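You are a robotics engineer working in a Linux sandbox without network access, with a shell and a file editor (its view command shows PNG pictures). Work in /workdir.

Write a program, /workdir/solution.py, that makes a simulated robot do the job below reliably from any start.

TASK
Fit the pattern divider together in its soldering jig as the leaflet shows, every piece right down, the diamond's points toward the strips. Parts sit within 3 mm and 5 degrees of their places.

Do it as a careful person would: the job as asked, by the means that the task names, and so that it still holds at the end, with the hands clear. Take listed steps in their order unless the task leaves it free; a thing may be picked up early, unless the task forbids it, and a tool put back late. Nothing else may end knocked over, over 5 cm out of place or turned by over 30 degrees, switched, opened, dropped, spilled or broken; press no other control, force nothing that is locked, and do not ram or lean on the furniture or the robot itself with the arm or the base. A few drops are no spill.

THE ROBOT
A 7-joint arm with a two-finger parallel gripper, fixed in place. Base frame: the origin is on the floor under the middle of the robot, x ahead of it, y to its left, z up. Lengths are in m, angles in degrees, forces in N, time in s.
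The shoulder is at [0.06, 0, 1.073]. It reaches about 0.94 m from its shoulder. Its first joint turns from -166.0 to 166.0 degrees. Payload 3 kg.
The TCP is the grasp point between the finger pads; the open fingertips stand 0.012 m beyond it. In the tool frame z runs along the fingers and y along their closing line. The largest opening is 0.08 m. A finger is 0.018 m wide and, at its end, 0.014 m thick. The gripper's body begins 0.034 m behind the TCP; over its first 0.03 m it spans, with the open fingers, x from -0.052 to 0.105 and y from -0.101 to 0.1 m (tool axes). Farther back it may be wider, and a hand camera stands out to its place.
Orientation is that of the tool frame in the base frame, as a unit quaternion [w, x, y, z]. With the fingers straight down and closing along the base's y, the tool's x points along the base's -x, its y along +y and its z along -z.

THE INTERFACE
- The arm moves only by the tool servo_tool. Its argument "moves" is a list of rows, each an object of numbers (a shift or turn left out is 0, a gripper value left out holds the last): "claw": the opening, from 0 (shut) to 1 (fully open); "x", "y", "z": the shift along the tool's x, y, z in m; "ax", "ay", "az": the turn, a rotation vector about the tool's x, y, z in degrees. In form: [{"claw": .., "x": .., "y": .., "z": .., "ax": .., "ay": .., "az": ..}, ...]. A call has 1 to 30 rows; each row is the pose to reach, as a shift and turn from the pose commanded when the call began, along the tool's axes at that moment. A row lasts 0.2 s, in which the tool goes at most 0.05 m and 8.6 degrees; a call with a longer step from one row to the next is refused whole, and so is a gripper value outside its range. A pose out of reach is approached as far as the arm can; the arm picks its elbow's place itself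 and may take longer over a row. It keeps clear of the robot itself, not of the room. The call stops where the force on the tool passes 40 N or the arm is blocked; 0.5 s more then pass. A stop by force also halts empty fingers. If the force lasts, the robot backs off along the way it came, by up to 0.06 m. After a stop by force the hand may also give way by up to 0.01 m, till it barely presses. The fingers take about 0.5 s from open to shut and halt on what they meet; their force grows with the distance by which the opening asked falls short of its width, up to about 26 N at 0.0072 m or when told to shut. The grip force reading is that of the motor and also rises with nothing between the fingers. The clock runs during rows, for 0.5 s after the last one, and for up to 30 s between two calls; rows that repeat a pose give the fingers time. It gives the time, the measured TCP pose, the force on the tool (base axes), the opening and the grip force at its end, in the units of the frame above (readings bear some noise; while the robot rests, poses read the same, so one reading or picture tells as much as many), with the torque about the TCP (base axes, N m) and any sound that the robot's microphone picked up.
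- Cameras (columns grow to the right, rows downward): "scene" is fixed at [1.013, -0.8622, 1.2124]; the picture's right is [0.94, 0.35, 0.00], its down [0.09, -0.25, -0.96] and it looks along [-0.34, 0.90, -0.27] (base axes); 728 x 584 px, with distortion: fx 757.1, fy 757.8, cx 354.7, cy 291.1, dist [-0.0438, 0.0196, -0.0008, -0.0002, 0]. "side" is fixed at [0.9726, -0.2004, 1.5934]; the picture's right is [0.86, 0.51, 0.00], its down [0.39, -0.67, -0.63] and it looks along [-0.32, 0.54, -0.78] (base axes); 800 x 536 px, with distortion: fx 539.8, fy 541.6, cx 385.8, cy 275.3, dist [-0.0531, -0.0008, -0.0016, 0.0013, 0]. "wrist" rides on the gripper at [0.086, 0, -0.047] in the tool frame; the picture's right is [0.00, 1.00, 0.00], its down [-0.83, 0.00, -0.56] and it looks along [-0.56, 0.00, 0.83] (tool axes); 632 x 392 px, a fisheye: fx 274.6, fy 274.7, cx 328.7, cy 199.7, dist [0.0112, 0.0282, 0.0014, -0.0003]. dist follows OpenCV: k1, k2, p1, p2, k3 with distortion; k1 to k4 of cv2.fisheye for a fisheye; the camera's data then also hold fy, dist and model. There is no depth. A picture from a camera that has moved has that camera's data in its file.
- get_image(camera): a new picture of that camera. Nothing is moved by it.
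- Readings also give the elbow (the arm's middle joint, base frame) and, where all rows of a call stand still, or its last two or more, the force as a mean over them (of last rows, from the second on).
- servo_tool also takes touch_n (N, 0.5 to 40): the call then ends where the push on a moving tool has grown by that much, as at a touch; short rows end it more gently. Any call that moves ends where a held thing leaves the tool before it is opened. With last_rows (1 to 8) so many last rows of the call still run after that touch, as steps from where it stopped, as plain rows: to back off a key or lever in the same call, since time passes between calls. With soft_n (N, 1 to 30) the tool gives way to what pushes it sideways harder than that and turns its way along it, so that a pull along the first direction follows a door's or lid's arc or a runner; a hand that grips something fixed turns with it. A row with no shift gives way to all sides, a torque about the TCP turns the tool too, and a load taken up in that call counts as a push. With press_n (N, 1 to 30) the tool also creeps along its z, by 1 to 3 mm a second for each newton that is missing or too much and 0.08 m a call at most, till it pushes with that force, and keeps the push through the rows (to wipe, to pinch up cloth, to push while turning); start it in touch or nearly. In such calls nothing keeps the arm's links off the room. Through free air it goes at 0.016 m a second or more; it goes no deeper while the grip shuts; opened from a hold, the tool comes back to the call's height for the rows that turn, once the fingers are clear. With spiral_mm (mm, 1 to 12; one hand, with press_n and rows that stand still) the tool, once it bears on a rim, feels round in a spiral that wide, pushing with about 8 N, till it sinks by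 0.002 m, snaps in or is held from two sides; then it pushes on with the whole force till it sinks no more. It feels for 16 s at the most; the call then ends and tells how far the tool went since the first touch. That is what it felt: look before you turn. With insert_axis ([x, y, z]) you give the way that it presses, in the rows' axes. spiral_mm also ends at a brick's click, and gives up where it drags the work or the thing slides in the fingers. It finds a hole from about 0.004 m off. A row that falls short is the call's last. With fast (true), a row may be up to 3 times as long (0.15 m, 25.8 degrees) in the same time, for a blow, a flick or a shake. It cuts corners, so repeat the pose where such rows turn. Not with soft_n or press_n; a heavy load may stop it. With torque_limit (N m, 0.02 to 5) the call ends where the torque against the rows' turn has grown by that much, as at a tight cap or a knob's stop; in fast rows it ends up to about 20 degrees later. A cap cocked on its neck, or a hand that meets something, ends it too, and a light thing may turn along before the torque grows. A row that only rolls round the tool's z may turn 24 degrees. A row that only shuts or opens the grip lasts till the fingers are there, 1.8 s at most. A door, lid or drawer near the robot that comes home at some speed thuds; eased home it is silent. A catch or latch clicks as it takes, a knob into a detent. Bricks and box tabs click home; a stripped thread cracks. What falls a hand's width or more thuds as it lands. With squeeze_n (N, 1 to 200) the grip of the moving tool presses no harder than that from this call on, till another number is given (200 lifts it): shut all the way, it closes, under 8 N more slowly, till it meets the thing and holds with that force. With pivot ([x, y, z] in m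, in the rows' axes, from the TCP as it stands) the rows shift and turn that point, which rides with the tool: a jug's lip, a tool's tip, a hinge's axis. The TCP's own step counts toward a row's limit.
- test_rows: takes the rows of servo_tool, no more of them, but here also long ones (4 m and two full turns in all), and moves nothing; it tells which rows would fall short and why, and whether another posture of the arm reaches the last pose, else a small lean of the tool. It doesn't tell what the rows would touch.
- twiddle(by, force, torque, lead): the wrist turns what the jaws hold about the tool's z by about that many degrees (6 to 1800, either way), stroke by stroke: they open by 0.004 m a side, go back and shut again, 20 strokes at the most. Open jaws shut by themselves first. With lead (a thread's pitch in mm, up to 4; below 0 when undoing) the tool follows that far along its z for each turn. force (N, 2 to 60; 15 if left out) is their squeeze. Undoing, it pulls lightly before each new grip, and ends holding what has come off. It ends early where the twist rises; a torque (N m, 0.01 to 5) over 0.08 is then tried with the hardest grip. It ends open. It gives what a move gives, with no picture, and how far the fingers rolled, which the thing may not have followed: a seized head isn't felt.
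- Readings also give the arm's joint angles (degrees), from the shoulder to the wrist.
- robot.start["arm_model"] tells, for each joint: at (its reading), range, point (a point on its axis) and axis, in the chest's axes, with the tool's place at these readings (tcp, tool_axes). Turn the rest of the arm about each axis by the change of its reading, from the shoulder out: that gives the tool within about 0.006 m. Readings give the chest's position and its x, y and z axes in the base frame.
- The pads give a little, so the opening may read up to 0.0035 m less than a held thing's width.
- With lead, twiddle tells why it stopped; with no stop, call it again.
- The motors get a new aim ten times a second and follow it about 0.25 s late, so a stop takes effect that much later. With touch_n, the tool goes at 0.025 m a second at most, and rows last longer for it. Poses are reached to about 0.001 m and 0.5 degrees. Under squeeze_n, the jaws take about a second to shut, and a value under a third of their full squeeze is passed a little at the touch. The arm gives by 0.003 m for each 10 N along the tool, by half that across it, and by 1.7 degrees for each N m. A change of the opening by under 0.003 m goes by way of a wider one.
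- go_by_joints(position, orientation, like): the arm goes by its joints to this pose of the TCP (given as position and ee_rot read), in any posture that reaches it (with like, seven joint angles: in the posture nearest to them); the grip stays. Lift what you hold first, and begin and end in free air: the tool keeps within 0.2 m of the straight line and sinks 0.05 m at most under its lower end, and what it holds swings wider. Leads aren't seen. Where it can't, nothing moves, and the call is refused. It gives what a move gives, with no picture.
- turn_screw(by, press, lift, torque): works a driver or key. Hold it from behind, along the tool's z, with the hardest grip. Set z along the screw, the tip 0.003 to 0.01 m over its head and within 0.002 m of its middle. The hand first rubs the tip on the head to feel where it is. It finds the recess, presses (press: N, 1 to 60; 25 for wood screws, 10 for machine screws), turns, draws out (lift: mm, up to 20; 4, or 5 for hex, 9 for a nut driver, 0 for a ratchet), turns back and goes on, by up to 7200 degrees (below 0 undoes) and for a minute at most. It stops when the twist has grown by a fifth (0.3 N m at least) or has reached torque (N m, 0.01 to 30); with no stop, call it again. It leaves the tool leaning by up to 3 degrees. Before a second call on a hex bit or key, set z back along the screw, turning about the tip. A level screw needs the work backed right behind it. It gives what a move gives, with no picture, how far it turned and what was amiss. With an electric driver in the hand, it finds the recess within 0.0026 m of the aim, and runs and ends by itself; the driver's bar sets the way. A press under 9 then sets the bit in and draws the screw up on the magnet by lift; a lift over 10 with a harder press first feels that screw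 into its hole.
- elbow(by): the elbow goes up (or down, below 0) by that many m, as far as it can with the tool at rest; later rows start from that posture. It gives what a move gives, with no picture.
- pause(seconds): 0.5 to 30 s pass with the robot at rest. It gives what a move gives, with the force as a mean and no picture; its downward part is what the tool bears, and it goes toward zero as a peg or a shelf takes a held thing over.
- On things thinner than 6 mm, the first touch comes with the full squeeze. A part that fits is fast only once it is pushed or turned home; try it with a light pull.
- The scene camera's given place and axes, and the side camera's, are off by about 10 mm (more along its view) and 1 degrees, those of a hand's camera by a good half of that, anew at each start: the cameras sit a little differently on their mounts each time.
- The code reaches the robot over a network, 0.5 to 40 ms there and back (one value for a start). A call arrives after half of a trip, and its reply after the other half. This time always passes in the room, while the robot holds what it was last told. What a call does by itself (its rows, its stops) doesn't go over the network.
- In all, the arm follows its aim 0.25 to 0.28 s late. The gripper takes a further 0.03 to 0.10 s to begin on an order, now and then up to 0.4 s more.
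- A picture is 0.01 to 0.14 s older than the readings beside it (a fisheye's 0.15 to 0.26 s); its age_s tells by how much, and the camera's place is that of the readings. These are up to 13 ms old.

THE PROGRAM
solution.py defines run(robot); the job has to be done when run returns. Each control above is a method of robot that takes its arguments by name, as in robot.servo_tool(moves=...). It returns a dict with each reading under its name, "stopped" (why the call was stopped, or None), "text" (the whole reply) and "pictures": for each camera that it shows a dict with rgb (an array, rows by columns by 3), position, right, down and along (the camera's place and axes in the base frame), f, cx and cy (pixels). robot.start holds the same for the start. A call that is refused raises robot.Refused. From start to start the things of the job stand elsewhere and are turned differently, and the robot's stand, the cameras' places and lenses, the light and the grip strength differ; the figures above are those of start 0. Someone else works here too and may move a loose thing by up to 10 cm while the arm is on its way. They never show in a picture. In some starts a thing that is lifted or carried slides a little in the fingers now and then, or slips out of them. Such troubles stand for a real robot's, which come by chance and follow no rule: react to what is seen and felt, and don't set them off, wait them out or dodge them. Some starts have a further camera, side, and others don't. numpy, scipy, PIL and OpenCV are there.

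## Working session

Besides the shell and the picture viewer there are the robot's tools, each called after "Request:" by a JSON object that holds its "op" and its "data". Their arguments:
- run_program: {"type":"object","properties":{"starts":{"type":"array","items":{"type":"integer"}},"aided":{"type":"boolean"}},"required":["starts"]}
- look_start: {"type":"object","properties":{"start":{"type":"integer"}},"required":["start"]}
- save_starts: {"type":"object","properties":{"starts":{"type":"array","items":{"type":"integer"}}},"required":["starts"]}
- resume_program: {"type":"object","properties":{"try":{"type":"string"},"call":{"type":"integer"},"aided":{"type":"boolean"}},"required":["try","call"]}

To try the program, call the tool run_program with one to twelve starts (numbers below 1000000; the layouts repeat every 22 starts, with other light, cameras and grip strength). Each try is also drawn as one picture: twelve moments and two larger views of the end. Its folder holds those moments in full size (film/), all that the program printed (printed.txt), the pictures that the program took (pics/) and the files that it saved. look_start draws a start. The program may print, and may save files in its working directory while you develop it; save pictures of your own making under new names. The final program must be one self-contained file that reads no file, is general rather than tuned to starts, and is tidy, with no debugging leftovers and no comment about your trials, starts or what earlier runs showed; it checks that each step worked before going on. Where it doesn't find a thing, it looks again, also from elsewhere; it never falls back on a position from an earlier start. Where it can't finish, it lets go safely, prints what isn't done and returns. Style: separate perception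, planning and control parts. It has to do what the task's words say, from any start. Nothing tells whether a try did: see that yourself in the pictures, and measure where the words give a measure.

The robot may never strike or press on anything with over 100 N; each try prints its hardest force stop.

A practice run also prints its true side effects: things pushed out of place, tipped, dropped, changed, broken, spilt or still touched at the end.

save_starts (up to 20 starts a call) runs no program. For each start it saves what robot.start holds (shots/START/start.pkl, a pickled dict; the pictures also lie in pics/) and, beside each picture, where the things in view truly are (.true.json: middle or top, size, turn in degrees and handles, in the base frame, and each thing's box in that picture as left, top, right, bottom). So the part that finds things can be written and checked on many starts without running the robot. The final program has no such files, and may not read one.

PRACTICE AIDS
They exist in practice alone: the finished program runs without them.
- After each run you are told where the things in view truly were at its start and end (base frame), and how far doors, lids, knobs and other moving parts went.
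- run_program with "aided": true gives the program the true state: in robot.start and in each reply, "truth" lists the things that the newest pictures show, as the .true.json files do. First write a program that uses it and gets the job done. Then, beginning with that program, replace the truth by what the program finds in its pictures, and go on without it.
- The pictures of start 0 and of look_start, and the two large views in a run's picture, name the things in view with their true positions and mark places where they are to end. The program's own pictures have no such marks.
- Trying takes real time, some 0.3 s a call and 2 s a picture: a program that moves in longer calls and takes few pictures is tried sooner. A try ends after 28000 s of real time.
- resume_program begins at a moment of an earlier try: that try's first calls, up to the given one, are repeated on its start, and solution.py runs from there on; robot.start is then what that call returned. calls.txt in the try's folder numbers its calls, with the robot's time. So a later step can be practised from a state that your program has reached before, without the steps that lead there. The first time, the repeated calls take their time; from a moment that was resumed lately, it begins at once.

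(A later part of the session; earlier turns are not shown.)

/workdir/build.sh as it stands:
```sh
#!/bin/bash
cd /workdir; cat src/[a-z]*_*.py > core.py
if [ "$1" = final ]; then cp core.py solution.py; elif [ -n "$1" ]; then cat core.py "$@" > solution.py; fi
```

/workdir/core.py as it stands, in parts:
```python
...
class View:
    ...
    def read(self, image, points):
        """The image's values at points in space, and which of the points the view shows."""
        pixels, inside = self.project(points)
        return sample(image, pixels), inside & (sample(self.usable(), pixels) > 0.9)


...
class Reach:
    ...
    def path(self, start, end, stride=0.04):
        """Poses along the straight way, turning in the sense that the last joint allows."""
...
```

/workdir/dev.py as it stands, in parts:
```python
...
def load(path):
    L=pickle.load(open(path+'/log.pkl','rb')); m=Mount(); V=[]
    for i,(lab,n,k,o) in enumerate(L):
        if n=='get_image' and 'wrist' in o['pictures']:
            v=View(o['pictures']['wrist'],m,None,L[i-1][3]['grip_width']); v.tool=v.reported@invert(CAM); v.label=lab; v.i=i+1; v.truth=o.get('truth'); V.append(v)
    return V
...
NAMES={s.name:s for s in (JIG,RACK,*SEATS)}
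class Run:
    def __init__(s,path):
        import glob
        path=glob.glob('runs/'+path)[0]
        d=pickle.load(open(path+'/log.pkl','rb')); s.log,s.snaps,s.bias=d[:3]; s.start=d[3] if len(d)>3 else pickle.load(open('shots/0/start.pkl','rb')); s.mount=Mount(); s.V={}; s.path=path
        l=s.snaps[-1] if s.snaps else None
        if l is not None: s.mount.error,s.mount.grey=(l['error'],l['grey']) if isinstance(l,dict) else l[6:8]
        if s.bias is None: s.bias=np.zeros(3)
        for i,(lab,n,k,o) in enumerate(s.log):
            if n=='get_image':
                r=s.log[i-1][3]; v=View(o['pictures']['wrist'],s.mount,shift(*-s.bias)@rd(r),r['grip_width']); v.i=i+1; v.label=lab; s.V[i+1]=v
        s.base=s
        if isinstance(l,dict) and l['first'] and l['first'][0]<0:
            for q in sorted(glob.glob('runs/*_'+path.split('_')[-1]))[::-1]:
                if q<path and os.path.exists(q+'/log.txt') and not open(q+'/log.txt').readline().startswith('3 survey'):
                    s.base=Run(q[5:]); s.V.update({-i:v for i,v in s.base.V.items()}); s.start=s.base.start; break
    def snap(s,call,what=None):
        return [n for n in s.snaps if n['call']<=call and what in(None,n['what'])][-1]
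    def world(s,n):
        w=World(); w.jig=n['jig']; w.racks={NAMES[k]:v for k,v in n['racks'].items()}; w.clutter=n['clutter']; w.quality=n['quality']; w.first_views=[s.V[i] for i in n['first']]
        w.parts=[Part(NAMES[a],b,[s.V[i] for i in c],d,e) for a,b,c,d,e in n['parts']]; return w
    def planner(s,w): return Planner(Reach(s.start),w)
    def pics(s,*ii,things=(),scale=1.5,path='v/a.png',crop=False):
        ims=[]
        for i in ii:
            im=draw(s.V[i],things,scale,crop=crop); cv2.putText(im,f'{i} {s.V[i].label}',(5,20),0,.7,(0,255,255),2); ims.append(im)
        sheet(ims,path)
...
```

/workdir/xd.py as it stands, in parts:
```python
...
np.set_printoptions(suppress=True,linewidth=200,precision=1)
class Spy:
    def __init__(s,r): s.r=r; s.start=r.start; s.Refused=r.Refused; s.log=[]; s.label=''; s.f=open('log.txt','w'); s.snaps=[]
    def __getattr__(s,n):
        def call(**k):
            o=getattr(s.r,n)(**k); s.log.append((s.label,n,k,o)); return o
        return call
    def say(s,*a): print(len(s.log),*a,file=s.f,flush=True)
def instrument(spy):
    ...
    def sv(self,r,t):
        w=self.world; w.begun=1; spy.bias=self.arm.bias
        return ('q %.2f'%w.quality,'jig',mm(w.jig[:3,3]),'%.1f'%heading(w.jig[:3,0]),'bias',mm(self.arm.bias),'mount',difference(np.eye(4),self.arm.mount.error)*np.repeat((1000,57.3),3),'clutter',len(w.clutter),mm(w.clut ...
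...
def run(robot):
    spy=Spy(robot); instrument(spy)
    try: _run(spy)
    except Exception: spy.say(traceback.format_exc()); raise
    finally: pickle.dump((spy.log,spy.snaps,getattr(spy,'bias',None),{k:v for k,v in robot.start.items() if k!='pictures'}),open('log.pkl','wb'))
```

```bash
cd /workdir; awk '$1>=292 && $1<=358' runs/021_start20/log.txt | cut -c1-170; for s in 14 15 17 18 19 20 21; do echo == $s; grep -c "feel insert" runs/021_start$s/log.txt; grep -E "jig_in_place|move_jig|press_home|steering|survey|feel_under|False" runs/021_start$s/log.txt | cut -c1-170; done
```

```text
292 next_plan seat ring [286.9 618.9 762.5] tilt 0 cost 0.1 hold [ 0.  0. 15.] lean 0 roll 0 j7 -35 0.0s
295 confirm True ring [286.7 618.9 761.9] 1.04 1.04 0.71 1565 
299 take w 44.4
303 in_hand [ 0.5  0.4 -0.5 -0.1  0.1 -0. ]
303 play [-0.1 -0.7 -0. ]
307 feel insert 1.5 T [ 0.2 -0.5  3.9] [ 0.3 -0.8 -0.4] [-3.  0.  5.]
310 in_hand [ 0.2 -0.2 -0.  -0.2  0.1  0. ]
310 play [ 0.1 -0.8 -0. ]
314 feel insert 1.5 T [ 0.6 -0.4  3.8] [-0.2  0.8 -0.2] [-2. -1.  2.]
317 in_hand [-0.5 -0.1  0.1 -0.1 -0.   0. ]
317 play [-0.5 -0.1 -0. ]
320 feel insert 1.5 T [-0.  -1.3  3.4] [ 0.9  1.  -0.1] [3. 2. 0.]
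323 in_hand [ 0.2  0.2 -0.2 -0.1  0.   0. ]
323 play [ 0.1 -0.5 -0. ]
327 feel insert 1.5 T [-0.1  0.   3.6] [-0.4  0.7 -0.1] [ 6. -2. -1.]
330 in_hand [-0.2 -0.   0.3 -0.1  0.   0. ]
330 play [-0.3 -0.5 -0. ]
334 feel insert 1.5 T [0.7 1.2 3.6] [-0.1  0.4 -0.1] [ 3.  5. -1.]
351 in_hand [-0.  -0.3 -0.4 -0.1  0.1  0. ]
351 play [-0.3 -0.  -0. ]
356 feel insert 6 - [-0.7  0.5 -0.5] [ 0.8 -0.2 -0.3] [-5. -5.  1.]
358 next_plan seat ring [479.3 508.  762. ] tilt 0 cost 0.1 hold [ 0.  0. 15.] lean 0 roll 0 j7 -40 0.0s
== 14
14
36 survey q 0.73 jig [608.3 425.  748.7] 135.0 bias [-0. -1.  0.] mount [-0.2 -6.3  9.7 -0.6  0.4  0.1] clutter 58 818.2 47s
== 15
14
36 survey q 0.77 jig [572.1 390.3 749.5] 135.0 bias [ 0.5 -1.5  0. ] mount [  1.   -1.7 -13.3   0.1   0.2  -0.1] clutter 89 822.8 48s
== 17
21
36 survey q 0.70 jig [607.4 423.9 749.1] 135.0 bias [0.8 0.6 0. ] mount [-1.1  3.5 -2.1 -0.3 -0.2  0.2] clutter 29 818.7 44s
== 18
16
36 survey q 0.68 jig [700.9 287.3 748.5] 46.8 bias [1.1 0.8 0. ] mount [ 3.8 -2.3 -3.4 -0.3  0.  -0.1] clutter 22 815.8 41s
293 feel press_home 12 T [1.3 1.7 6.7] [-0.7  0.3  1.1] [ 0.  2. -1.]
297 feel press_home 12 T [-0.1  0.9  6.7] [-0.3  0.2  0.2] [ 3. -4. -2.]
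== 19
17
36 survey q 0.74 jig [564.9 381.6 748.4] 34.8 bias [0.3 1.  0. ] mount [ -0.8  -5.5 -13.4  -0.1   0.5  -0.3] clutter 8 791.2 45s
== 20
21
36 survey q 0.71 jig [580.2 413.3 749.1] 42.3 bias [-0.4  1.   0. ] mount [ 2.   0.4  2.5 -0.6 -0.6  0.6] clutter 39 813.5 46s
207 jig_in_place False
262 confirm False ring [426.  471.1 762.4] 0.12 0.13 0.00 566 
== 21
16
36 survey q 0.70 jig [572.6 458.  749.2] 135.0 bias [0.3 1.5 0. ] mount [ 3.4 -0.6  1.1 -0.4  0.1  0.1] clutter 86 823.9 45s
```

```bash
cd /workdir && awk '$1>=255 && $1<=315' runs/021_start18/log.txt | cut -c1-170; grep -E "feel insert" runs/021_start17/log.txt | cut -c1-100; awk '$1>=195 && $1<=241' runs/021_start20/log.txt | cut -c1-170
```

```text
258 feel insert 6 - [ 0.3 -0.1  0.2] [-0.4  0.4 -0.7] [0. 1. 3.]
260 next_plan seat ring [440.1 270.6 760.4] tilt 22 cost 0.6 hold [ 0.  0. 15.] lean 0 roll 0 j7 -10 0.0s
263 confirm True ring [440.3 270.8 760.5] 1.09 1.09 0.81 1450 
267 take w 44.7
271 in_hand [-0.2  0.2 -0.  -0.1  0.2  0. ]
271 play [0.4 0.7 0. ]
276 feel insert 6 - [-0.6  0.1 -0.4] [ 0.3 -0.3 -0.4] [-3. -2.  2.]
290 confirm True cross strip [752.  341.5 783.8] 1.08 0.88 0.84 1378 [0.5 2.4 1.6 0. ]
290 update [700.9 287.3 748.5] missing [] 1.3s
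293 feel press_home 12 T [1.3 1.7 6.7] [-0.7  0.3  1.1] [ 0.  2. -1.]
297 feel press_home 12 T [-0.1  0.9  6.7] [-0.3  0.2  0.2] [ 3. -4. -2.]
310 update [700.9 287.3 748.5] missing [] 0.9s
310 next_plan seat diamond [749.  -39.2 760. ] tilt 21 cost 2.6 hold [ 0.  0. 15.] lean 0 roll 0 j7 -11 0.0s
313 confirm True diamond [749.  -39.4 760. ] 1.04 1.05 0.58 1622 
51 feel insert 4 T [-0.3  0.3 12.5] [-0.3 -0.7 -1.4] [ 1.  1. -3.]
52 feel insert 10 - [ 0.9 -0.1  3.3] [-1.9 -1.7  3.4] [-8. -4.  1.]
70 feel insert 4 T [-0.6  0.4 12.4] [ 0.9 -0.8 -0.8] [ 0. -5.  2.]
71 feel insert 10 - [ 0.2 -0.5  3. ] [-1.4 -1.5  5.6] [1. 9. 4.]
89 feel insert 4 T [ 0.5  0.4 14.1] [ 0.4 -0.1 -0.9] [-1.  2.  0.]
90 feel insert 10 T [0.2 0.4 3.4] [-0.5  0.6  0.4] [-7. -8.  0.]
108 feel insert 4 T [ 0.4 -0.6  6.8] [-0.3  0.3 -0.7] [ 1. -3.  1.]
109 feel insert 10 - [ 0.6 -0.4  2.4] [1.  1.6 3.6] [-3. -2.  0.]
141 feel insert 4 T [ 0.5 -0.   2.6] [-0.1 -0.5 -0.6] [ 4. -2.  0.]
158 feel insert 4 T [0.7 0.5 3.1] [-0.1 -1.9  1.5] [ 8. -7.  0.]
176 feel insert 4 T [-1.1 -0.   7.7] [ 2.9  2.9 -2.1] [ 2. -7. -4.]
177 feel insert 10 - [0.4 0.3 3.3] [-0.6  0.2  1.6] [  6. -13.  -6.]
195 feel insert 4 T [-0.2 -0.6  3.5] [-0.6  0.4  0.4] [ 8. -5.  1.]
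225 feel insert 6 - [ 0.5 -1.4  0.4] [-0.5  0.2  0.1] [-1.  0.  4.]
243 feel insert 6 - [1.3 0.2 0.3] [-0.5  0.6 -1.1] [ 1.  4. -5.]
260 feel insert 1.5 T [-1.3  1.2  3.6] [-0.6  0.1  0.5] [ 2. -4.  2.]
268 feel insert 6 - [1.3 0.6 0. ] [0.3 0.  0.1] [1. 0. 3.]
286 feel insert 6 - [ 1.   0.8 -0.2] [ 0.7 -0.6  0.6] [-1. -4.  1.]
315 feel insert 1.5 T [-0.3  0.6  4.5] [ 0.  -0.9  0.2] [ 5. -5.  4.]
323 feel insert 6 - [0.2 1.4 0.1] [ 0.  -0.2 -0.3] [-1. -2.  1.]
353 feel insert 6 - [-0.3  0.1  2.5] [1.6 0.  1.6] [-11.  -3.   0.]
195 next_plan seat cross strip [842.4 259.7 762.1] tilt 0 cost 3.6 hold [ 0.  0. 15.] lean 16 roll 0 j7 -28 0.1s
199 confirm True cross strip [842.2 259.9 762.2] 1.03 0.97 0.99 2120 
203 take w 1.1
207 in_hand [ 0.1  0.3  1.2 -0.1  1.   0.1]
207 jig_in_place False
222 in_hand [-0.4  0.3 -0.  -0.   0.  -0. ]
226 feel insert 4 T [-0.7 -0.   3.3] [-0.3  0.4  0.6] [-5. -9. -1.]
241 update [580.2 413.3 749.1] missing [] 0.7s
241 next_plan seat ring [339.9 553.1 762.8] tilt 0 cost 0.1 hold [ 0.  0. 15.] lean 0 roll 0 j7 -27 0.1s
```

```bash
cd /workdir && ./build.sh xd.py && rm -rf src_v025 && cp -r src src_v025
```

```text
(no output)
```

Request:
{"op": "run_program", "data": {"starts": [22,23,24,25,26,27,28,29,30,31,32,33]}}

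```text
start 22: the program ran to its end; ended at 618 s after 348 calls; force stops 0; side effects: none; picture: runs/025_start22/film.png
truly, at the start (base frame, m): soldering jig middle [0.614, 0.395, 0.765], turned 136.0 degrees; long brass strip middle [0.548, 0.647, 0.762], turned -45.0 degrees; tinned cross strip middle [0.788, 0.315, 0.762], turned 45.0 degrees; copper ring middle [0.277, 0.505, 0.76], turned -54.0 degrees; long brass strip middle [0.518, 0.617, 0.762], turned -45.0 degrees; tinned cross strip middle [0.818, 0.285, 0.762], turned 45.0 degrees; copper ring middle [0.337, 0.43, 0.758], turned -25.0 degrees; long brass strip middle [0.489, 0.588, 0.762], turned -45.0 degrees; tinned cross strip middle [0.848, 0.255, 0.762], turned 45.0 degrees; copper ring middle [0.409, 0.352, 0.757], turned 54.0 degrees; long brass strip middle [0.459, 0.558, 0.762], turned -45.0 degrees; tinned cross strip middle [0.878, 0.226, 0.762], turned 45.0 degrees; copper ring middle [0.596, 0.183, 0.76], turned -167.0 degrees; copper diamond middle [0.742, 0.141, 0.762], turned -37.0 degrees; bridge handle middle [0.85, 0.064, 0.776], turned 162.0 degrees; divider board middle [0.636, 0.382, 0.75], turned -45.0 degrees
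truly, at the end (base frame, m): soldering jig middle [0.614, 0.395, 0.765], turned 136.0 degrees; long brass strip middle [0.562, 0.34, 0.782], turned -44.0 degrees; tinned cross strip middle [0.56, 0.447, 0.782], turned 46.0 degrees; copper ring middle [0.544, 0.395, 0.782], turned -26.0 degrees; long brass strip middle [0.597, 0.376, 0.782], turned -44.0 degrees; tinned cross strip middle [0.596, 0.412, 0.782], turned 46.0 degrees; copper ring middle [0.615, 0.323, 0.782], turned -8.0 degrees; long brass strip middle [0.632, 0.412, 0.782], turned -44.0 degrees; tinned cross strip middle [0.632, 0.377, 0.782], turned 46.0 degrees; copper ring middle [0.684, 0.395, 0.782], turned 70.0 degrees; long brass strip middle [0.667, 0.448, 0.782], turned -44.0 degrees; tinned cross strip middle [0.668, 0.342, 0.782], turned 46.0 degrees; copper ring middle [0.613, 0.464, 0.782], turned -134.0 degrees; copper diamond middle [0.613, 0.394, 0.782], turned 1.0 degrees; bridge handle middle [0.614, 0.394, 0.817], turned 136.0 degrees; divider board middle [0.636, 0.382, 0.75], turned -45.0 degrees
The divider is fitted together.

start 23: the program ran to its end; ended at 675 s after 360 calls; force stops 0; side effects: none; picture: runs/025_start23/film.png
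truly, at the start (base frame, m): soldering jig middle [0.573, 0.389, 0.765], turned -45.0 degrees; long brass strip middle [0.477, 0.647, 0.762], turned -45.0 degrees; tinned cross strip middle [0.718, 0.315, 0.762], turned 45.0 degrees; copper ring middle [0.221, 0.536, 0.762], turned 180.0 degrees; long brass strip middle [0.448, 0.617, 0.762], turned -45.0 degrees; tinned cross strip middle [0.747, 0.285, 0.762], turned 45.0 degrees; copper ring middle [0.322, 0.533, 0.762], turned 128.0 degrees; long brass strip middle [0.418, 0.588, 0.762], turned -45.0 degrees; tinned cross strip middle [0.777, 0.255, 0.762], turned 45.0 degrees; copper ring middle [0.351, 0.35, 0.759], turned 47.0 degrees; long brass strip middle [0.388, 0.558, 0.762], turned -45.0 degrees; tinned cross strip middle [0.807, 0.226, 0.762], turned 45.0 degrees; copper ring middle [0.535, 0.167, 0.759], turned 107.0 degrees; copper diamond middle [0.692, 0.083, 0.762], turned 140.0 degrees; bridge handle middle [0.819, 0.157, 0.78], turned -45.0 degrees; divider board middle [0.566, 0.382, 0.75], turned -45.0 degrees
truly, at the end (base frame, m): soldering jig middle [0.573, 0.389, 0.765], turned -45.0 degrees; long brass strip middle [0.52, 0.336, 0.782], turned -45.0 degrees; tinned cross strip middle [0.52, 0.442, 0.782], turned 45.0 degrees; copper ring middle [0.573, 0.459, 0.782], turned 150.0 degrees; long brass strip middle [0.555, 0.372, 0.782], turned -45.0 degrees; tinned cross strip middle [0.555, 0.407, 0.782], turned 45.0 degrees; copper ring middle [0.642, 0.389, 0.782], turned 98.0 degrees; long brass strip middle [0.59, 0.407, 0.782], turned -45.0 degrees; tinned cross strip middle [0.591, 0.371, 0.782], turned 45.0 degrees; copper ring middle [0.502, 0.389, 0.782], turned 78.0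 degrees; long brass strip middle [0.626, 0.442, 0.782], turned -45.0 degrees; tinned cross strip middle [0.625, 0.336, 0.782], turned 45.0 degrees; copper ring middle [0.574, 0.319, 0.782], turned 121.0 degrees; copper diamond middle [0.571, 0.389, 0.782], turned -180.0 degrees; bridge handle middle [0.573, 0.389, 0.817], turned -45.0 degrees; divider board middle [0.566, 0.382, 0.75], turned -45.0 degrees
Mishap: the diamond is no longer where it was.
The divider is fitted together.

start 24: the program ran to its end; ended at 625 s after 346 calls; force stops 0; side effects: none; picture: runs/025_start24/film.png
truly, at the start (base frame, m): soldering jig middle [0.608, 0.354, 0.765], turned -45.0 degrees; long brass strip middle [0.513, 0.612, 0.762], turned -45.0 degrees; tinned cross strip middle [0.753, 0.279, 0.762], turned 45.0 degrees; copper ring middle [0.273, 0.42, 0.758], turned -110.0 degrees; long brass strip middle [0.483, 0.582, 0.762], turned -45.0 degrees; tinned cross strip middle [0.783, 0.25, 0.762], turned 45.0 degrees; copper ring middle [0.393, 0.478, 0.762], turned -134.0 degrees; long brass strip middle [0.453, 0.552, 0.762], turned -45.0 degrees; tinned cross strip middle [0.812, 0.22, 0.762], turned 45.0 degrees; copper ring middle [0.399, 0.383, 0.762], turned -135.0 degrees; long brass strip middle [0.424, 0.523, 0.762], turned -45.0 degrees; tinned cross strip middle [0.842, 0.19, 0.762], turned 45.0 degrees; copper ring middle [0.535, 0.21, 0.762], turned 45.0 degrees; copper diamond middle [0.636, 0.057, 0.758], turned -103.0 degrees; bridge handle middle [0.767, 0.027, 0.776], turned -52.0 degrees
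truly, at the end (base frame, m): soldering jig middle [0.608, 0.353, 0.765], turned -45.0 degrees; long brass strip middle [0.555, 0.3, 0.782], turned -45.0 degrees; tinned cross strip middle [0.555, 0.407, 0.782], turned 45.0 degrees; copper ring middle [0.537, 0.354, 0.782], turned -97.0 degrees; long brass strip middle [0.59, 0.336, 0.782], turned -45.0 degrees; tinned cross strip middle [0.59, 0.372, 0.782], turned 45.0 degrees; copper ring middle [0.608, 0.283, 0.782], turned -165.0 degrees; long brass strip middle [0.625, 0.371, 0.782], turned -45.0 degrees; tinned cross strip middle [0.625, 0.336, 0.782], turned 45.0 degrees; copper ring middle [0.679, 0.354, 0.782], turned -149.0 degrees; long brass strip middle [0.661, 0.407, 0.782], turned -45.0 degrees; tinned cross strip middle [0.661, 0.301, 0.782], turned 45.0 degrees; copper ring middle [0.608, 0.424, 0.782], turned 60.0 degrees; copper diamond middle [0.607, 0.353, 0.782], turned -89.0 degrees; bridge handle middle [0.608, 0.354, 0.817], turned -45.0 degrees; divider board middle [0.601, 0.346, 0.75], turned -45.0 degrees
The divider is fitted together.

start 25: the program ran to its end; ended at 656 s after 373 calls; force stops 0; side effects: none; picture: runs/025_start25/film.png
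truly, at the start (base frame, m): soldering jig middle [0.608, 0.424, 0.765], turned -45.0 degrees; long brass strip middle [0.513, 0.682, 0.762], turned -45.0 degrees; tinned cross strip middle [0.753, 0.35, 0.762], turned 45.0 degrees; copper ring middle [0.32, 0.605, 0.762], turned -10.0 degrees; long brass strip middle [0.483, 0.653, 0.762], turned -45.0 degrees; tinned cross strip middle [0.783, 0.32, 0.762], turned 45.0 degrees; copper ring middle [0.378, 0.535, 0.762], turned 118.0 degrees; long brass strip middle [0.453, 0.623, 0.762], turned -45.0 degrees; tinned cross strip middle [0.812, 0.291, 0.762], turned 45.0 degrees; copper ring middle [0.403, 0.45, 0.762], turned 31.0 degrees; long brass strip middle [0.424, 0.593, 0.762], turned -45.0 degrees; tinned cross strip middle [0.842, 0.261, 0.762], turned 45.0 degrees; copper ring middle [0.626, 0.174, 0.762], turned -38.0 degrees; copper diamond middle [0.713, 0.122, 0.762], turned -14.0 degrees; bridge handle middle [0.832, 0.175, 0.78], turned -33.0 degrees; divider board middle [0.601, 0.417, 0.75], turned -45.0 degrees
truly, at the end (base frame, m): soldering jig middle [0.608, 0.424, 0.765], turned -45.0 degrees; long brass strip middle [0.555, 0.372, 0.782], turned -45.0 degrees; tinned cross strip middle [0.555, 0.478, 0.782], turned 45.0 degrees; copper ring middle [0.538, 0.424, 0.782], turned -40.0 degrees; long brass strip middle [0.59, 0.407, 0.782], turned -45.0 degrees; tinned cross strip middle [0.591, 0.442, 0.782], turned 45.0 degrees; copper ring middle [0.608, 0.495, 0.782], turned 103.0 degrees; long brass strip middle [0.626, 0.442, 0.782], turned -45.0 degrees; tinned cross strip middle [0.626, 0.407, 0.782], turned 45.0 degrees; copper ring middle [0.608, 0.354, 0.782], turned 1.0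 degrees; long brass strip middle [0.661, 0.477, 0.782], turned -45.0 degrees; tinned cross strip middle [0.661, 0.371, 0.782], turned 45.0 degrees; copper ring middle [0.678, 0.424, 0.782], turned -23.0 degrees; copper diamond middle [0.608, 0.425, 0.782], turned 0.0 degrees; bridge handle middle [0.608, 0.425, 0.817], turned -45.0 degrees; divider board middle [0.601, 0.417, 0.75], turned -45.0 degrees
The divider is fitted together.

start 26: the program ran to its end; ended at 679 s after 393 calls; force stops 0; side effects: none; picture: runs/025_start26/film.png
truly, at the start (base frame, m): soldering jig middle [0.638, 0.371, 0.765], turned -47.0 degrees; long brass strip middle [0.513, 0.612, 0.762], turned -45.0 degrees; tinned cross strip middle [0.753, 0.279, 0.762], turned 45.0 degrees; copper ring middle [0.247, 0.505, 0.762], turned -26.0 degrees; long brass strip middle [0.483, 0.582, 0.762], turned -45.0 degrees; tinned cross strip middle [0.783, 0.25, 0.762], turned 45.0 degrees; copper ring middle [0.298, 0.397, 0.758], turned 120.0 degrees; long brass strip middle [0.453, 0.552, 0.762], turned -45.0 degrees; tinned cross strip middle [0.812, 0.22, 0.762], turned 45.0 degrees; copper ring middle [0.399, 0.29, 0.757], turned 119.0 degrees; long brass strip middle [0.424, 0.523, 0.762], turned -45.0 degrees; tinned cross strip middle [0.842, 0.19, 0.762], turned 45.0 degrees; copper ring middle [0.577, 0.185, 0.762], turned 92.0 degrees; copper diamond middle [0.68, 0.114, 0.762], turned -147.0 degrees; bridge handle middle [0.879, 0.122, 0.78], turned -29.0 degrees
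truly, at the end (base frame, m): soldering jig middle [0.638, 0.371, 0.765], turned -47.0 degrees; long brass strip middle [0.584, 0.319, 0.782], turned -46.0 degrees; tinned cross strip middle [0.587, 0.425, 0.782], turned 44.0 degrees; copper ring middle [0.64, 0.442, 0.782], turned -58.0 degrees; long brass strip middle [0.62, 0.353, 0.782], turned -46.0 degrees; tinned cross strip middle [0.621, 0.389, 0.782], turned 44.0 degrees; copper ring middle [0.568, 0.372, 0.782], turned 148.0 degrees; long brass strip middle [0.656, 0.388, 0.782], turned -46.0 degrees; tinned cross strip middle [0.655, 0.353, 0.782], turned 44.0 degrees; copper ring middle [0.636, 0.299, 0.782], turned 133.0 degrees; long brass strip middle [0.692, 0.423, 0.782], turned -46.0 degrees; tinned cross strip middle [0.691, 0.316, 0.782], turned 44.0 degrees; copper ring middle [0.71, 0.369, 0.782], turned 105.0 degrees; copper diamond middle [0.638, 0.372, 0.782], turned -92.0 degrees; bridge handle middle [0.638, 0.37, 0.817], turned -46.0 degrees; divider board middle [0.601, 0.347, 0.75], turned -45.0 degrees
Mishap: the handle is no longer where it was.
The divider is fitted together.

start 27: the program did not end by itself; ended at 350 s after 218 calls; force stops 0; side effects: none; picture: runs/025_start27/film.png
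truly, at the start (base frame, m): soldering jig middle [0.608, 0.424, 0.765], turned -45.0 degrees; long brass strip middle [0.513, 0.682, 0.762], turned -45.0 degrees; tinned cross strip middle [0.753, 0.35, 0.762], turned 45.0 degrees; copper ring middle [0.223, 0.571, 0.758], turned -102.0 degrees; long brass strip middle [0.483, 0.653, 0.762], turned -45.0 degrees; tinned cross strip middle [0.783, 0.32, 0.762], turned 45.0 degrees; copper ring middle [0.335, 0.529, 0.762], turned -112.0 degrees; long brass strip middle [0.453, 0.623, 0.762], turned -45.0 degrees; tinned cross strip middle [0.812, 0.291, 0.762], turned 45.0 degrees; copper ring middle [0.353, 0.417, 0.758], turned 108.0 degrees; long brass strip middle [0.424, 0.593, 0.762], turned -45.0 degrees; tinned cross strip middle [0.842, 0.261, 0.762], turned 45.0 degrees; copper ring middle [0.625, 0.185, 0.762], turned 75.0 degrees; copper diamond middle [0.722, 0.193, 0.762], turned -106.0 degrees; bridge handle middle [0.81, 0.104, 0.776], turned -19.0 degrees
truly, at the end (base frame, m): soldering jig middle [0.608, 0.424, 0.765], turned -45.0 degrees; long brass strip middle [0.402, 0.572, 0.75], turned 135.0 degrees; tinned cross strip middle [0.753, 0.35, 0.762], turned 45.0 degrees; copper ring middle [0.223, 0.571, 0.758], turned -103.0 degrees; long brass strip middle [0.591, 0.406, 0.782], turned -45.0 degrees; tinned cross strip middle [0.783, 0.32, 0.762], turned 45.0 degrees; copper ring middle [0.335, 0.529, 0.762], turned -112.0 degrees; long brass strip middle [0.626, 0.442, 0.782], turned -45.0 degrees; tinned cross strip middle [0.812, 0.291, 0.762], turned 45.0 degrees; copper ring middle [0.353, 0.417, 0.758], turned 108.0 degrees; long brass strip middle [0.661, 0.478, 0.782],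 turned -45.0 degrees; tinned cross strip middle [0.842, 0.261, 0.762], turned 45.0 degrees; copper ring middle [0.625, 0.185, 0.762], turned 75.0 degrees; copper diamond middle [0.722, 0.193, 0.762], turned -106.0 degrees; bridge handle middle [0.81, 0.104, 0.776], turned -19.0 degrees; divider board middle [0.601, 0.417, 0.75], turned -45.0 degrees
Mishap: the long strip is not in the fingers.
Mishap: the long strip is not in the fingers.
Mishap: the long strip is not in the fingers.
Mishap: the long strip is not in the fingers.
Mishap: the long strip is not in the fingers.
Mishap: the long strip is not in the fingers.

start 28: the program ran to its end; ended at 757 s after 423 calls; force stops 0; side effects: none; picture: runs/025_start28/film.png
truly, at the start (base frame, m): soldering jig middle [0.602, 0.448, 0.765], turned 39.0 degrees; long brass strip middle [0.477, 0.718, 0.762], turned -45.0 degrees; tinned cross strip middle [0.718, 0.385, 0.762], turned 45.0 degrees; copper ring middle [0.247, 0.628, 0.762], turned 74.0 degrees; long brass strip middle [0.448, 0.688, 0.762], turned -45.0 degrees; tinned cross strip middle [0.747, 0.356, 0.762], turned 45.0 degrees; copper ring middle [0.355, 0.571, 0.762], turned 153.0 degrees; long brass strip middle [0.418, 0.658, 0.762], turned -45.0 degrees; tinned cross strip middle [0.777, 0.326, 0.762], turned 45.0 degrees; copper ring middle [0.338, 0.431, 0.758], turned -54.0 degrees; long brass strip middle [0.388, 0.629, 0.762], turned -45.0 degrees; tinned cross strip middle [0.807, 0.296, 0.762], turned 45.0 degrees; copper ring middle [0.579, 0.193, 0.759], turned 110.0 degrees; copper diamond middle [0.695, 0.248, 0.762], turned -129.0 degrees; bridge handle middle [0.819, 0.228, 0.78], turned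 -45.0 degrees
truly, at the end (base frame, m): soldering jig middle [0.602, 0.448, 0.765], turned 39.0 degrees; long brass strip middle [0.555, 0.506, 0.782], turned -141.0 degrees; tinned cross strip middle [0.622, 0.464, 0.782], turned 129.0 degrees; copper ring middle [0.672, 0.441, 0.782], turned 37.0 degrees; long brass strip middle [0.586, 0.467, 0.782], turned -141.0 degrees; tinned cross strip middle [0.66, 0.495, 0.782], turned 129.0 degrees; copper ring middle [0.609, 0.518, 0.782], turned 133.0 degrees; long brass strip middle [0.618, 0.428, 0.782], turned -141.0 degrees; tinned cross strip middle [0.582, 0.432, 0.782], turned 129.0 degrees; copper ring middle [0.594, 0.378, 0.782], turned -35.0 degrees; long brass strip middle [0.65, 0.39, 0.782], turned -141.0 degrees; tinned cross strip middle [0.544, 0.401, 0.782], turned 129.0 degrees; copper ring middle [0.531, 0.455, 0.782], turned 135.0 degrees; copper diamond middle [0.603, 0.447, 0.782], turned 174.0 degrees; bridge handle middle [0.603, 0.448, 0.817], turned 39.0 degrees; divider board middle [0.565, 0.452, 0.75], turned -45.0 degrees
The divider is fitted together.

start 29: the simulator could not run this start; take another

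start 30: the program ran to its end; ended at 722 s after 391 calls; force stops 0; side effects: none; picture: runs/025_start30/film.png
truly, at the start (base frame, m): soldering jig middle [0.581, 0.353, 0.765], turned 37.0 degrees; long brass strip middle [0.513, 0.612, 0.762], turned -45.0 degrees; tinned cross strip middle [0.753, 0.279, 0.762], turned 45.0 degrees; copper ring middle [0.25, 0.499, 0.762], turned -170.0 degrees; long brass strip middle [0.483, 0.582, 0.762], turned -45.0 degrees; tinned cross strip middle [0.783, 0.25, 0.762], turned 45.0 degrees; copper ring middle [0.381, 0.465, 0.762], turned -150.0 degrees; long brass strip middle [0.453, 0.552, 0.762], turned -45.0 degrees; tinned cross strip middle [0.812, 0.22, 0.762], turned 45.0 degrees; copper ring middle [0.343, 0.353, 0.758], turned 26.0 degrees; long brass strip middle [0.424, 0.523, 0.762], turned -45.0 degrees; tinned cross strip middle [0.842, 0.19, 0.762], turned 45.0 degrees; copper ring middle [0.653, 0.103, 0.762], turned 151.0 degrees; copper diamond middle [0.7, 0.052, 0.762], turned 31.0 degrees; bridge handle middle [0.885, 0.148, 0.78], turned -28.0 degrees
truly, at the end (base frame, m): soldering jig middle [0.58, 0.353, 0.765], turned 37.0 degrees; long brass strip middle [0.535, 0.412, 0.782], turned -143.0 degrees; tinned cross strip middle [0.64, 0.398, 0.782], turned 127.0 degrees; copper ring middle [0.571, 0.282, 0.782], turned 153.0 degrees; long brass strip middle [0.566, 0.372, 0.782], turned -143.0 degrees; tinned cross strip middle [0.601, 0.368, 0.782], turned 127.0 degrees; copper ring middle [0.651, 0.344, 0.782], turned -172.0 degrees; long brass strip middle [0.596, 0.333, 0.782], turned -143.0 degrees; tinned cross strip middle [0.561, 0.337, 0.782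], turned 127.0 degrees; copper ring middle [0.511, 0.361, 0.782], turned 50.0 degrees; long brass strip middle [0.626, 0.293, 0.782], turned -143.0 degrees; tinned cross strip middle [0.522, 0.307, 0.782], turned 127.0 degrees; copper ring middle [0.59, 0.424, 0.782], turned 173.0 degrees; copper diamond middle [0.581, 0.351, 0.782], turned 82.0 degrees; bridge handle middle [0.582, 0.353, 0.817], turned 37.0 degrees; divider board middle [0.601, 0.347, 0.75], turned -45.0 degrees
The divider is fitted together.

start 31: the simulator could not run this start; take another

start 32: the program ran to its end; ended at 671 s after 357 calls; force stops 0; side effects: none; picture: runs/025_start32/film.png
truly, at the start (base frame, m): soldering jig middle [0.537, 0.424, 0.765], turned -45.0 degrees; long brass strip middle [0.442, 0.682, 0.762], turned -45.0 degrees; tinned cross strip middle [0.682, 0.35, 0.762], turned 45.0 degrees; copper ring middle [0.146, 0.566, 0.758], turned 102.0 degrees; long brass strip middle [0.412, 0.653, 0.762], turned -45.0 degrees; tinned cross strip middle [0.712, 0.32, 0.762], turned 45.0 degrees; copper ring middle [0.262, 0.493, 0.762], turned 179.0 degrees; long brass strip middle [0.383, 0.623, 0.762], turned -45.0 degrees; tinned cross strip middle [0.742, 0.291, 0.762], turned 45.0 degrees; copper ring middle [0.336, 0.404, 0.762], turned 16.0 degrees; long brass strip middle [0.353, 0.593, 0.762], turned -45.0 degrees; tinned cross strip middle [0.771, 0.261, 0.762], turned 45.0 degrees; copper ring middle [0.517, 0.188, 0.759], turned 153.0 degrees; copper diamond middle [0.64, 0.093, 0.762], turned 8.0 degrees; bridge handle middle [0.836, 0.255, 0.776], turned -53.0 degrees; divider board middle [0.53, 0.417,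 0.75], turned -45.0 degrees
truly, at the end (base frame, m): soldering jig middle [0.537, 0.424, 0.765], turned -45.0 degrees; long brass strip middle [0.484, 0.371, 0.782], turned -45.0 degrees; tinned cross strip middle [0.484, 0.477, 0.782], turned 45.0 degrees; copper ring middle [0.466, 0.425, 0.782], turned -2.0 degrees; long brass strip middle [0.52, 0.406, 0.782], turned -45.0 degrees; tinned cross strip middle [0.519, 0.442, 0.782], turned 45.0 degrees; copper ring middle [0.537, 0.495, 0.782], turned 165.0 degrees; long brass strip middle [0.555, 0.442, 0.782], turned -45.0 degrees; tinned cross strip middle [0.555, 0.406, 0.782], turned 45.0 degrees; copper ring middle [0.608, 0.425, 0.782], turned 1.0 degrees; long brass strip middle [0.59, 0.477, 0.782], turned -45.0 degrees; tinned cross strip middle [0.59, 0.371, 0.782], turned 45.0 degrees; copper ring middle [0.537, 0.354, 0.782], turned 169.0 degrees; copper diamond middle [0.537, 0.426, 0.782], turned 90.0 degrees; bridge handle middle [0.537, 0.425, 0.817], turned -45.0 degrees; divider board middle [0.53, 0.417, 0.75], turned -45.0 degrees
The divider is fitted together.

start 33: the program ran to its end; ended at 639 s after 363 calls; force stops 0; side effects: none; picture: runs/025_start33/film.png
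truly, at the start (base frame, m): soldering jig middle [0.643, 0.318, 0.765], turned -45.0 degrees; long brass strip middle [0.548, 0.576, 0.762], turned -45.0 degrees; tinned cross strip middle [0.788, 0.244, 0.762], turned 45.0 degrees; copper ring middle [0.291, 0.47, 0.762], turned -84.0 degrees; long brass strip middle [0.518, 0.547, 0.762], turned -45.0 degrees; tinned cross strip middle [0.818, 0.214, 0.762], turned 45.0 degrees; copper ring middle [0.342, 0.362, 0.759], turned 100.0 degrees; long brass strip middle [0.489, 0.517, 0.762], turned -45.0 degrees; tinned cross strip middle [0.848, 0.185, 0.762], turned 45.0 degrees; copper ring middle [0.467, 0.262, 0.762], turned 40.0 degrees; long brass strip middle [0.459, 0.487, 0.762], turned -45.0 degrees; tinned cross strip middle [0.878, 0.155, 0.762], turned 45.0 degrees; copper ring middle [0.606, 0.127, 0.762], turned -27.0 degrees; copper diamond middle [0.719, -0.015, 0.759], turned -153.0 degrees; bridge handle middle [0.904, 0.001, 0.776], turned -132.0 degrees
truly, at the end (base frame, m): soldering jig middle [0.643, 0.318, 0.765], turned -45.0 degrees; long brass strip middle [0.59, 0.265, 0.782], turned -45.0 degrees; tinned cross strip middle [0.591, 0.371, 0.782], turned 45.0 degrees; copper ring middle [0.644, 0.247, 0.782], turned -114.0 degrees; long brass strip middle [0.626, 0.3, 0.782], turned -45.0 degrees; tinned cross strip middle [0.626, 0.336, 0.782], turned 45.0 degrees; copper ring middle [0.573, 0.319, 0.782], turned 110.0 degrees; long brass strip middle [0.662, 0.336, 0.782], turned -45.0 degrees; tinned cross strip middle [0.661, 0.3, 0.782], turned 45.0 degrees; copper ring middle [0.715, 0.317, 0.782], turned 41.0 degrees; long brass strip middle [0.697, 0.371, 0.782], turned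 -45.0 degrees; tinned cross strip middle [0.697, 0.265, 0.782], turned 45.0 degrees; copper ring middle [0.643, 0.388, 0.782], turned -15.0 degrees; copper diamond middle [0.644, 0.319, 0.782], turned -90.0 degrees; bridge handle middle [0.643, 0.318, 0.817], turned -45.0 degrees; divider board middle [0.636, 0.311, 0.75], turned -45.0 degrees
The divider is fitted together.
```

```bash
cd /workdir; df -h . /tmp | cat; free -m; du -sh runs; ls -la runs/025_start27 runs/025_start29 2>&1 | head -40; cat runs/025_start27/log.txt | cut -c1-170; tail -5 runs/025_start27/calls.txt; cat runs/025_start27/printed.txt
```

```text
Filesystem      Size  Used Avail Use% Mounted on
/dev/vda        252G  7.0G   75G   9% /
/dev/vda        252G  7.0G   75G   9% /
               total        used        free      shared  buff/cache   available
Mem:            3984         366        3186          13         663        3618
Swap:              0           0           0
5.4G	runs
runs/025_start27:
total 1644
drwxr-xr-x  4 agent agent    4096 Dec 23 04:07 .
drwxr-xr-x 73 agent agent    4096 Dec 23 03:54 ..
-rw-r--r--  1 agent agent    4576 Jan  1  1970 calls.txt
drwxr-xr-x  2 agent agent    4096 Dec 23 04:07 film
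-rw-r--r--  1 agent agent 1527167 Jan  1  1970 film.png
-rw-r--r--  1 agent agent    3570 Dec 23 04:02 log.txt
drwxr-xr-x  2 agent agent    4096 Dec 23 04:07 pics
-rw-r--r--  1 agent agent     276 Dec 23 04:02 printed.txt
-rw-r--r--  1 agent agent  119130 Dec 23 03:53 solution.py

runs/025_start29:
total 160
drwxr-xr-x  4 agent agent   4096 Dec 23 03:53 .
drwxr-xr-x 73 agent agent   4096 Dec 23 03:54 ..
drwxr-xr-x  2 agent agent  20480 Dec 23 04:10 .link
-rw-r--r--  1 agent agent   3988 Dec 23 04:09 log.txt
drwxr-xr-x  2 agent agent   4096 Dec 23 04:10 pics
-rw-r--r--  1 agent agent    139 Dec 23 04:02 printed.txt
-rw-r--r--  1 agent agent 119130 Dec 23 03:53 solution.py
36 update [751.2 191.1 768.2] missing ['long strip', 'ring'] 18.9s
36 update [422.  619.2 768.2] missing [] 7.8s
36 survey q 0.75 jig [609.4 424.7 748.9] 135.0 bias [-1.2 -0.7  0. ] mount [-0.2 -0.9 -4.5 -0.5  0.3 -0. ] clutter 117 826.3 42s
36 next_plan seat long strip [425.  593.8 761.9] tilt 1 cost 0.9 hold [0. 0. 6.] lean 0 roll 0 j7 -77 0.7s
39 confirm True long strip [424.7 593.7 761.9] 0.97 0.94 0.60 2803 
43 take w 2.0
47 in_hand [ 0.   0.3  0.9 -0.  -0.5  0. ]
49 feel insert 4 T [0.  0.7 3.8] [ 0.4 -0.7 -0.1] [ 4.  1. -4.]
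51 next_plan seat long strip [454.7 623.5 761.9] tilt 0 cost 0.8 hold [0. 0. 6.] lean 0 roll 0 j7 -77 0.6s
55 confirm True long strip [454.2 623.4 761.9] 0.94 0.98 0.73 2759 
59 take w 1.8
61 MISHAP in seat the long strip is not in the fingers [628.6 442.6 820.5]
76 adopt long strip [627.5 442.1 781.7] tilt 0 1.14 1.04 0.58
76 update [628.6 442.6 820.5] missing [] 2.8s
76 next_plan seat long strip [484.2 653.  761.9] tilt 1 cost 0.8 hold [0. 0. 6.] lean 0 roll 0 j7 -78 0.5s
79 confirm True long strip [483.9 652.9 761.9] 1.06 1.01 0.70 2771 
83 take w 1.7
87 in_hand [ 0.4  0.2 -0.3 -0.  -0.2  0.1]
91 feel insert 4 T [ 0.1  0.5 13.2] [ 0.   0.4 -0.9] [-1.  5.  1.]
92 feel insert 10 - [0.2 0.  2.8] [-2.5 -2.5  5.5] [0. 2. 7.]
94 next_plan seat long strip [514.  682.6 761.9] tilt 1 cost 9.1 hold [-10.   0.   8.] lean 16 roll 8 j7 -81 0.3s
98 confirm True long strip [513.4 682.6 761.9] 0.94 0.89 0.63 2620 
102 take w 2.0
103 MISHAP in seat the long strip is not in the fingers [519.7 673.9 819.2]
116 adopt long strip [508.8 676.4 761.1] tilt 88 1.08 1.12 0.32
116 update [519.7 673.9 819.2] missing [] 3.5s
116 next_plan erect long strip [508.8 676.4 761.1] tilt 88 cost 26.6 hold [ 0.  -8.6  1.5] lean 80 roll 0 j7 -73 0.4s
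119 confirm True long strip [508.7 676.3 761.1] 1.06 1.03 0.43 3642 
123 take w 25.6
129 feel set_down 3 T [-0.1 -0.5  7.3] [-0.7 -0.6 -1.3] [-2. -1. -4.]
131 feel erect 5 - [-0.9  0.5  0.4] [-0.6 -0.5  0. ] [-1.  0. -1.]
133 feel erect 3 T [1.1 0.4 3.6] [0.3 0.2 0.9] [-1. -1. -3.]
135 feel erect 5 - [-0.4  0.6  0.5] [-0.6 -0.4 -0.7] [ 0.  2. -3.]
139 MISHAP in seat the long strip is not in the fingers [414.5 582.8 804.2]
151 adopt long strip [401.7 571.  749.6] tilt 92 1.10 1.09 0.51
151 update [414.5 582.8 804.2] missing [] 4.1s
151 next_plan erect long strip [401.7 571.  749.6] tilt 92 cost 22.3 hold [  0. -11.   0.] lean 90 roll 0 j7 -75 0.1s
154 confirm True long strip [401.4 570.9 749.8] 1.07 1.06 0.55 3459 
157 feel take 3 T [ 0.4 -0.1  3.5] [-0.7  0.1  0.5] [-5. -1.  1.]
158 take w 25.6
160 MISHAP in set_down the long strip is not in the fingers [401.4 570.6 774.2]
174 adopt long strip [401.9 571.  750.1] tilt 91 1.10 1.06 0.52
174 update [401.4 570.6 774.2] missing [] 2.4s
174 next_plan erect long strip [401.9 571.  750.1] tilt 91 cost 22.2 hold [  0. -11.   0.] lean 90 roll 0 j7 -76 0.2s
177 confirm True long strip [401.7 571.2 750.1] 1.08 1.04 0.55 3721 
180 feel take 3 T [0.2 0.  3.1] [-0.3  0.5  0.5] [1. 1. 1.]
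181 take w 25.7
183 MISHAP in set_down the long strip is not in the fingers [402.  571.9 772.7]
196 adopt long strip [402.  571.  749.8] tilt 91 1.08 1.07 0.48
196 update [402.  571.9 772.7] missing [] 3.8s
196 next_plan erect long strip [402.  571.  749.8] tilt 91 cost 22.1 hold [  0. -11.   0.] lean 90 roll 0 j7 -76 0.2s
199 confirm True long strip [401.9 571.1 749.8] 1.07 1.05 0.53 3504 
202 feel take 3 T [1.6 0.4 3.1] [ 0.3  0.4 -0.2] [ 0. -1.  1.]
203 take w 25.7
205 MISHAP in set_down the long strip is not in the fingers [403.1 571.8 774.5]
214 345.8 s pause
215 345.8 s get_image
216 348.4 s servo_tool
217 349.5 s pause
218 349.5 s get_image
Mishap: the long strip is not in the fingers.
Mishap: the long strip is not in the fingers.
Mishap: the long strip is not in the fingers.
Mishap: the long strip is not in the fingers.
Mishap: the long strip is not in the fingers.
Mishap: the long strip is not in the fingers.
```

```bash
cd /workdir && python3 - <<'E'
s=open('xd.py').read()
s=s.replace("class Spy:","""class Stream:
    def __init__(s,f,tag): s.f,s.tag,s.n=f,tag,0
    def __len__(s): return s.n
    def append(s,x): s.n+=1; pickle.dump((s.tag,x),s.f); s.f.flush()
class Spy:""")
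s=s.replace("s.log=[]; s.label=''; s.f=open('log.txt','w'); s.snaps=[]","s.label=''; s.f=open('log.txt','w'); f=open('log.stream','wb'); s.log,s.snaps,s.other=Stream(f,0),Stream(f,1),Stream(f,2); s.other.append(('start',{k:v for k,v in r.start.items() if k!='pictures'}))")
s=s.replace("w.begun=1; spy.bias=self.arm.bias","w.begun=1; spy.other.append(('bias',self.arm.bias))")
s=s[:s.index("    finally: pickle.dump((spy.log")]
open('xd.py','w').write(s)
s=open('dev.py').read()
s=s.replace("d=pickle.load(open(path+'/log.pkl','rb')); s.log","d=read_log(path); s.log")
s=s.replace("class Run:","""def read_log(path):
    if os.path.exists(path+'/log.pkl'): return pickle.load(open(path+'/log.pkl','rb'))
    f=open(path+'/log.stream','rb'); D=[[],[],[]]
    while True:
        try: t,x=pickle.load(f)
        except Exception: break
        D[t].append(x)
    o=dict(D[2]); return D[0],D[1],o.get('bias'),o['start']
class Run:""")
open('dev.py','w').write(s)
s=open('replay.py').read()
s=s.replace("pickle.load(open(f'runs/{sys.argv[1]}/log.pkl','rb'))","__import__('dev').read_log(f'runs/{sys.argv[1]}')")
open('replay.py','w').write(s)
E
cat t26.py; ./build.sh xd.py; grep -h -A8 "hold \[ *0\. *-1[0-9]\.\|hold \[ *0\. *1[0-9]\." runs/01[4-8]*/log.txt | grep -E "next_plan erect|MISHAP|feel set_down" | cut -c1-140
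```

```text
from dev import *
import sys
R=Run(sys.argv[1])
for a in sys.argv[2:]:
    a,b=map(int,a.split('-'))
    for i in range(a,b+1):
        lab,n,k,o=R.log[i-1]
        if n=='get_image': print(i,lab,n); continue
        P=shift(*-R.bias)@rd(o)
        print(i,lab,n,{x:y for x,y in k.items() if x!='moves'},len(k.get('moves',[])),'t%.1f'%o['time_s'],mm(P[:3,3]),'lean %.0f'%tilt(P@DOWN),'w',mm(o['grip_width']),'g',o['gripper_force'],o['ft_force'],o['moment'],o['stopped'],o.get('sound',''))
    print()
522 next_plan erect long strip [462.4 560.6 766.1] tilt 95 cost 22.6 hold [ 0. 11.  0.] lean 90 roll 0 j7 102 15.0s
536 feel set_down 3 T [ 0.  -0.1  8.7] [ 0.7  0.2 -0.4] [-2. -5. -1.]
549 MISHAP in seat the long strip is not in the fingers [589.2 406.5 827.2]
201 next_plan erect long strip [376.2 617.2 748.5] tilt 88 cost 23.4 hold [ 0. 11.  0.] lean 90 roll 0 j7 -71 1.3s
210 MISHAP in set_down the long strip is not in the fingers [376.4 616.9 775.1]
230 next_plan erect long strip [376.4 617.4 748.7] tilt 89 cost 21.5 hold [ 0. 11.  0.] lean 90 roll 0 j7 -71 0.9s
242 feel set_down 3 - [-0.3  0.4 -0.4] [ 0.5  0.1 -0.9] [-1.  0.  1.]
251 MISHAP in erect the long strip did not stand up [376.3 618.4 748.6]
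188 next_plan erect cross strip [641.1 355.2 796.4] tilt 91 cost 24.2 hold [  0.  -12.6   0. ] lean 90 roll 0 j7 -13 0.2s
200 feel set_down 3 T [ 1.  -0.7  8.9] [ 0.1 -0.4 -0.5] [0. 1. 0.]
209 MISHAP in erect the cross strip did not stand up [376.  546.9 748.9]
323 next_plan erect cross strip [351.  526.  750.3] tilt 90 cost 21.9 hold [  0. -11.   0.] lean 90 roll 0 j7 -67 4.9s
336 feel set_down 3 T [0.  0.9 8.6] [-0.9  0.5  0.6] [3. 1. 1.]
400 next_plan erect cross strip [748.3 388.  749.9] tilt 91 cost 24.2 hold [  0.  -12.6   0. ] lean 90 roll 0 j7 -17 0.2s
413 feel set_down 3 T [-0.8  0.6  8. ] [-0.6  0.  -1.6] [ 1. -2.  2.]
292 next_plan erect cross strip [651.9 254.6 749.1] tilt 91 cost 25.9 hold [  0.  -12.6   0. ] lean 90 roll 0 j7 -16 0.5s
302 MISHAP in set_down the cross strip is not in the fingers [650.3 255.  797. ]
335 next_plan erect cross strip [652.8 249.9 749.8] tilt 89 cost 21.9 hold [  0. -11.   0.] lean 90 roll 0 j7 -13 0.2s
348 feel set_down 3 T [0.1 1.  7.9] [ 0.1  0.3 -0.4] [-1. -1. -1.]
```

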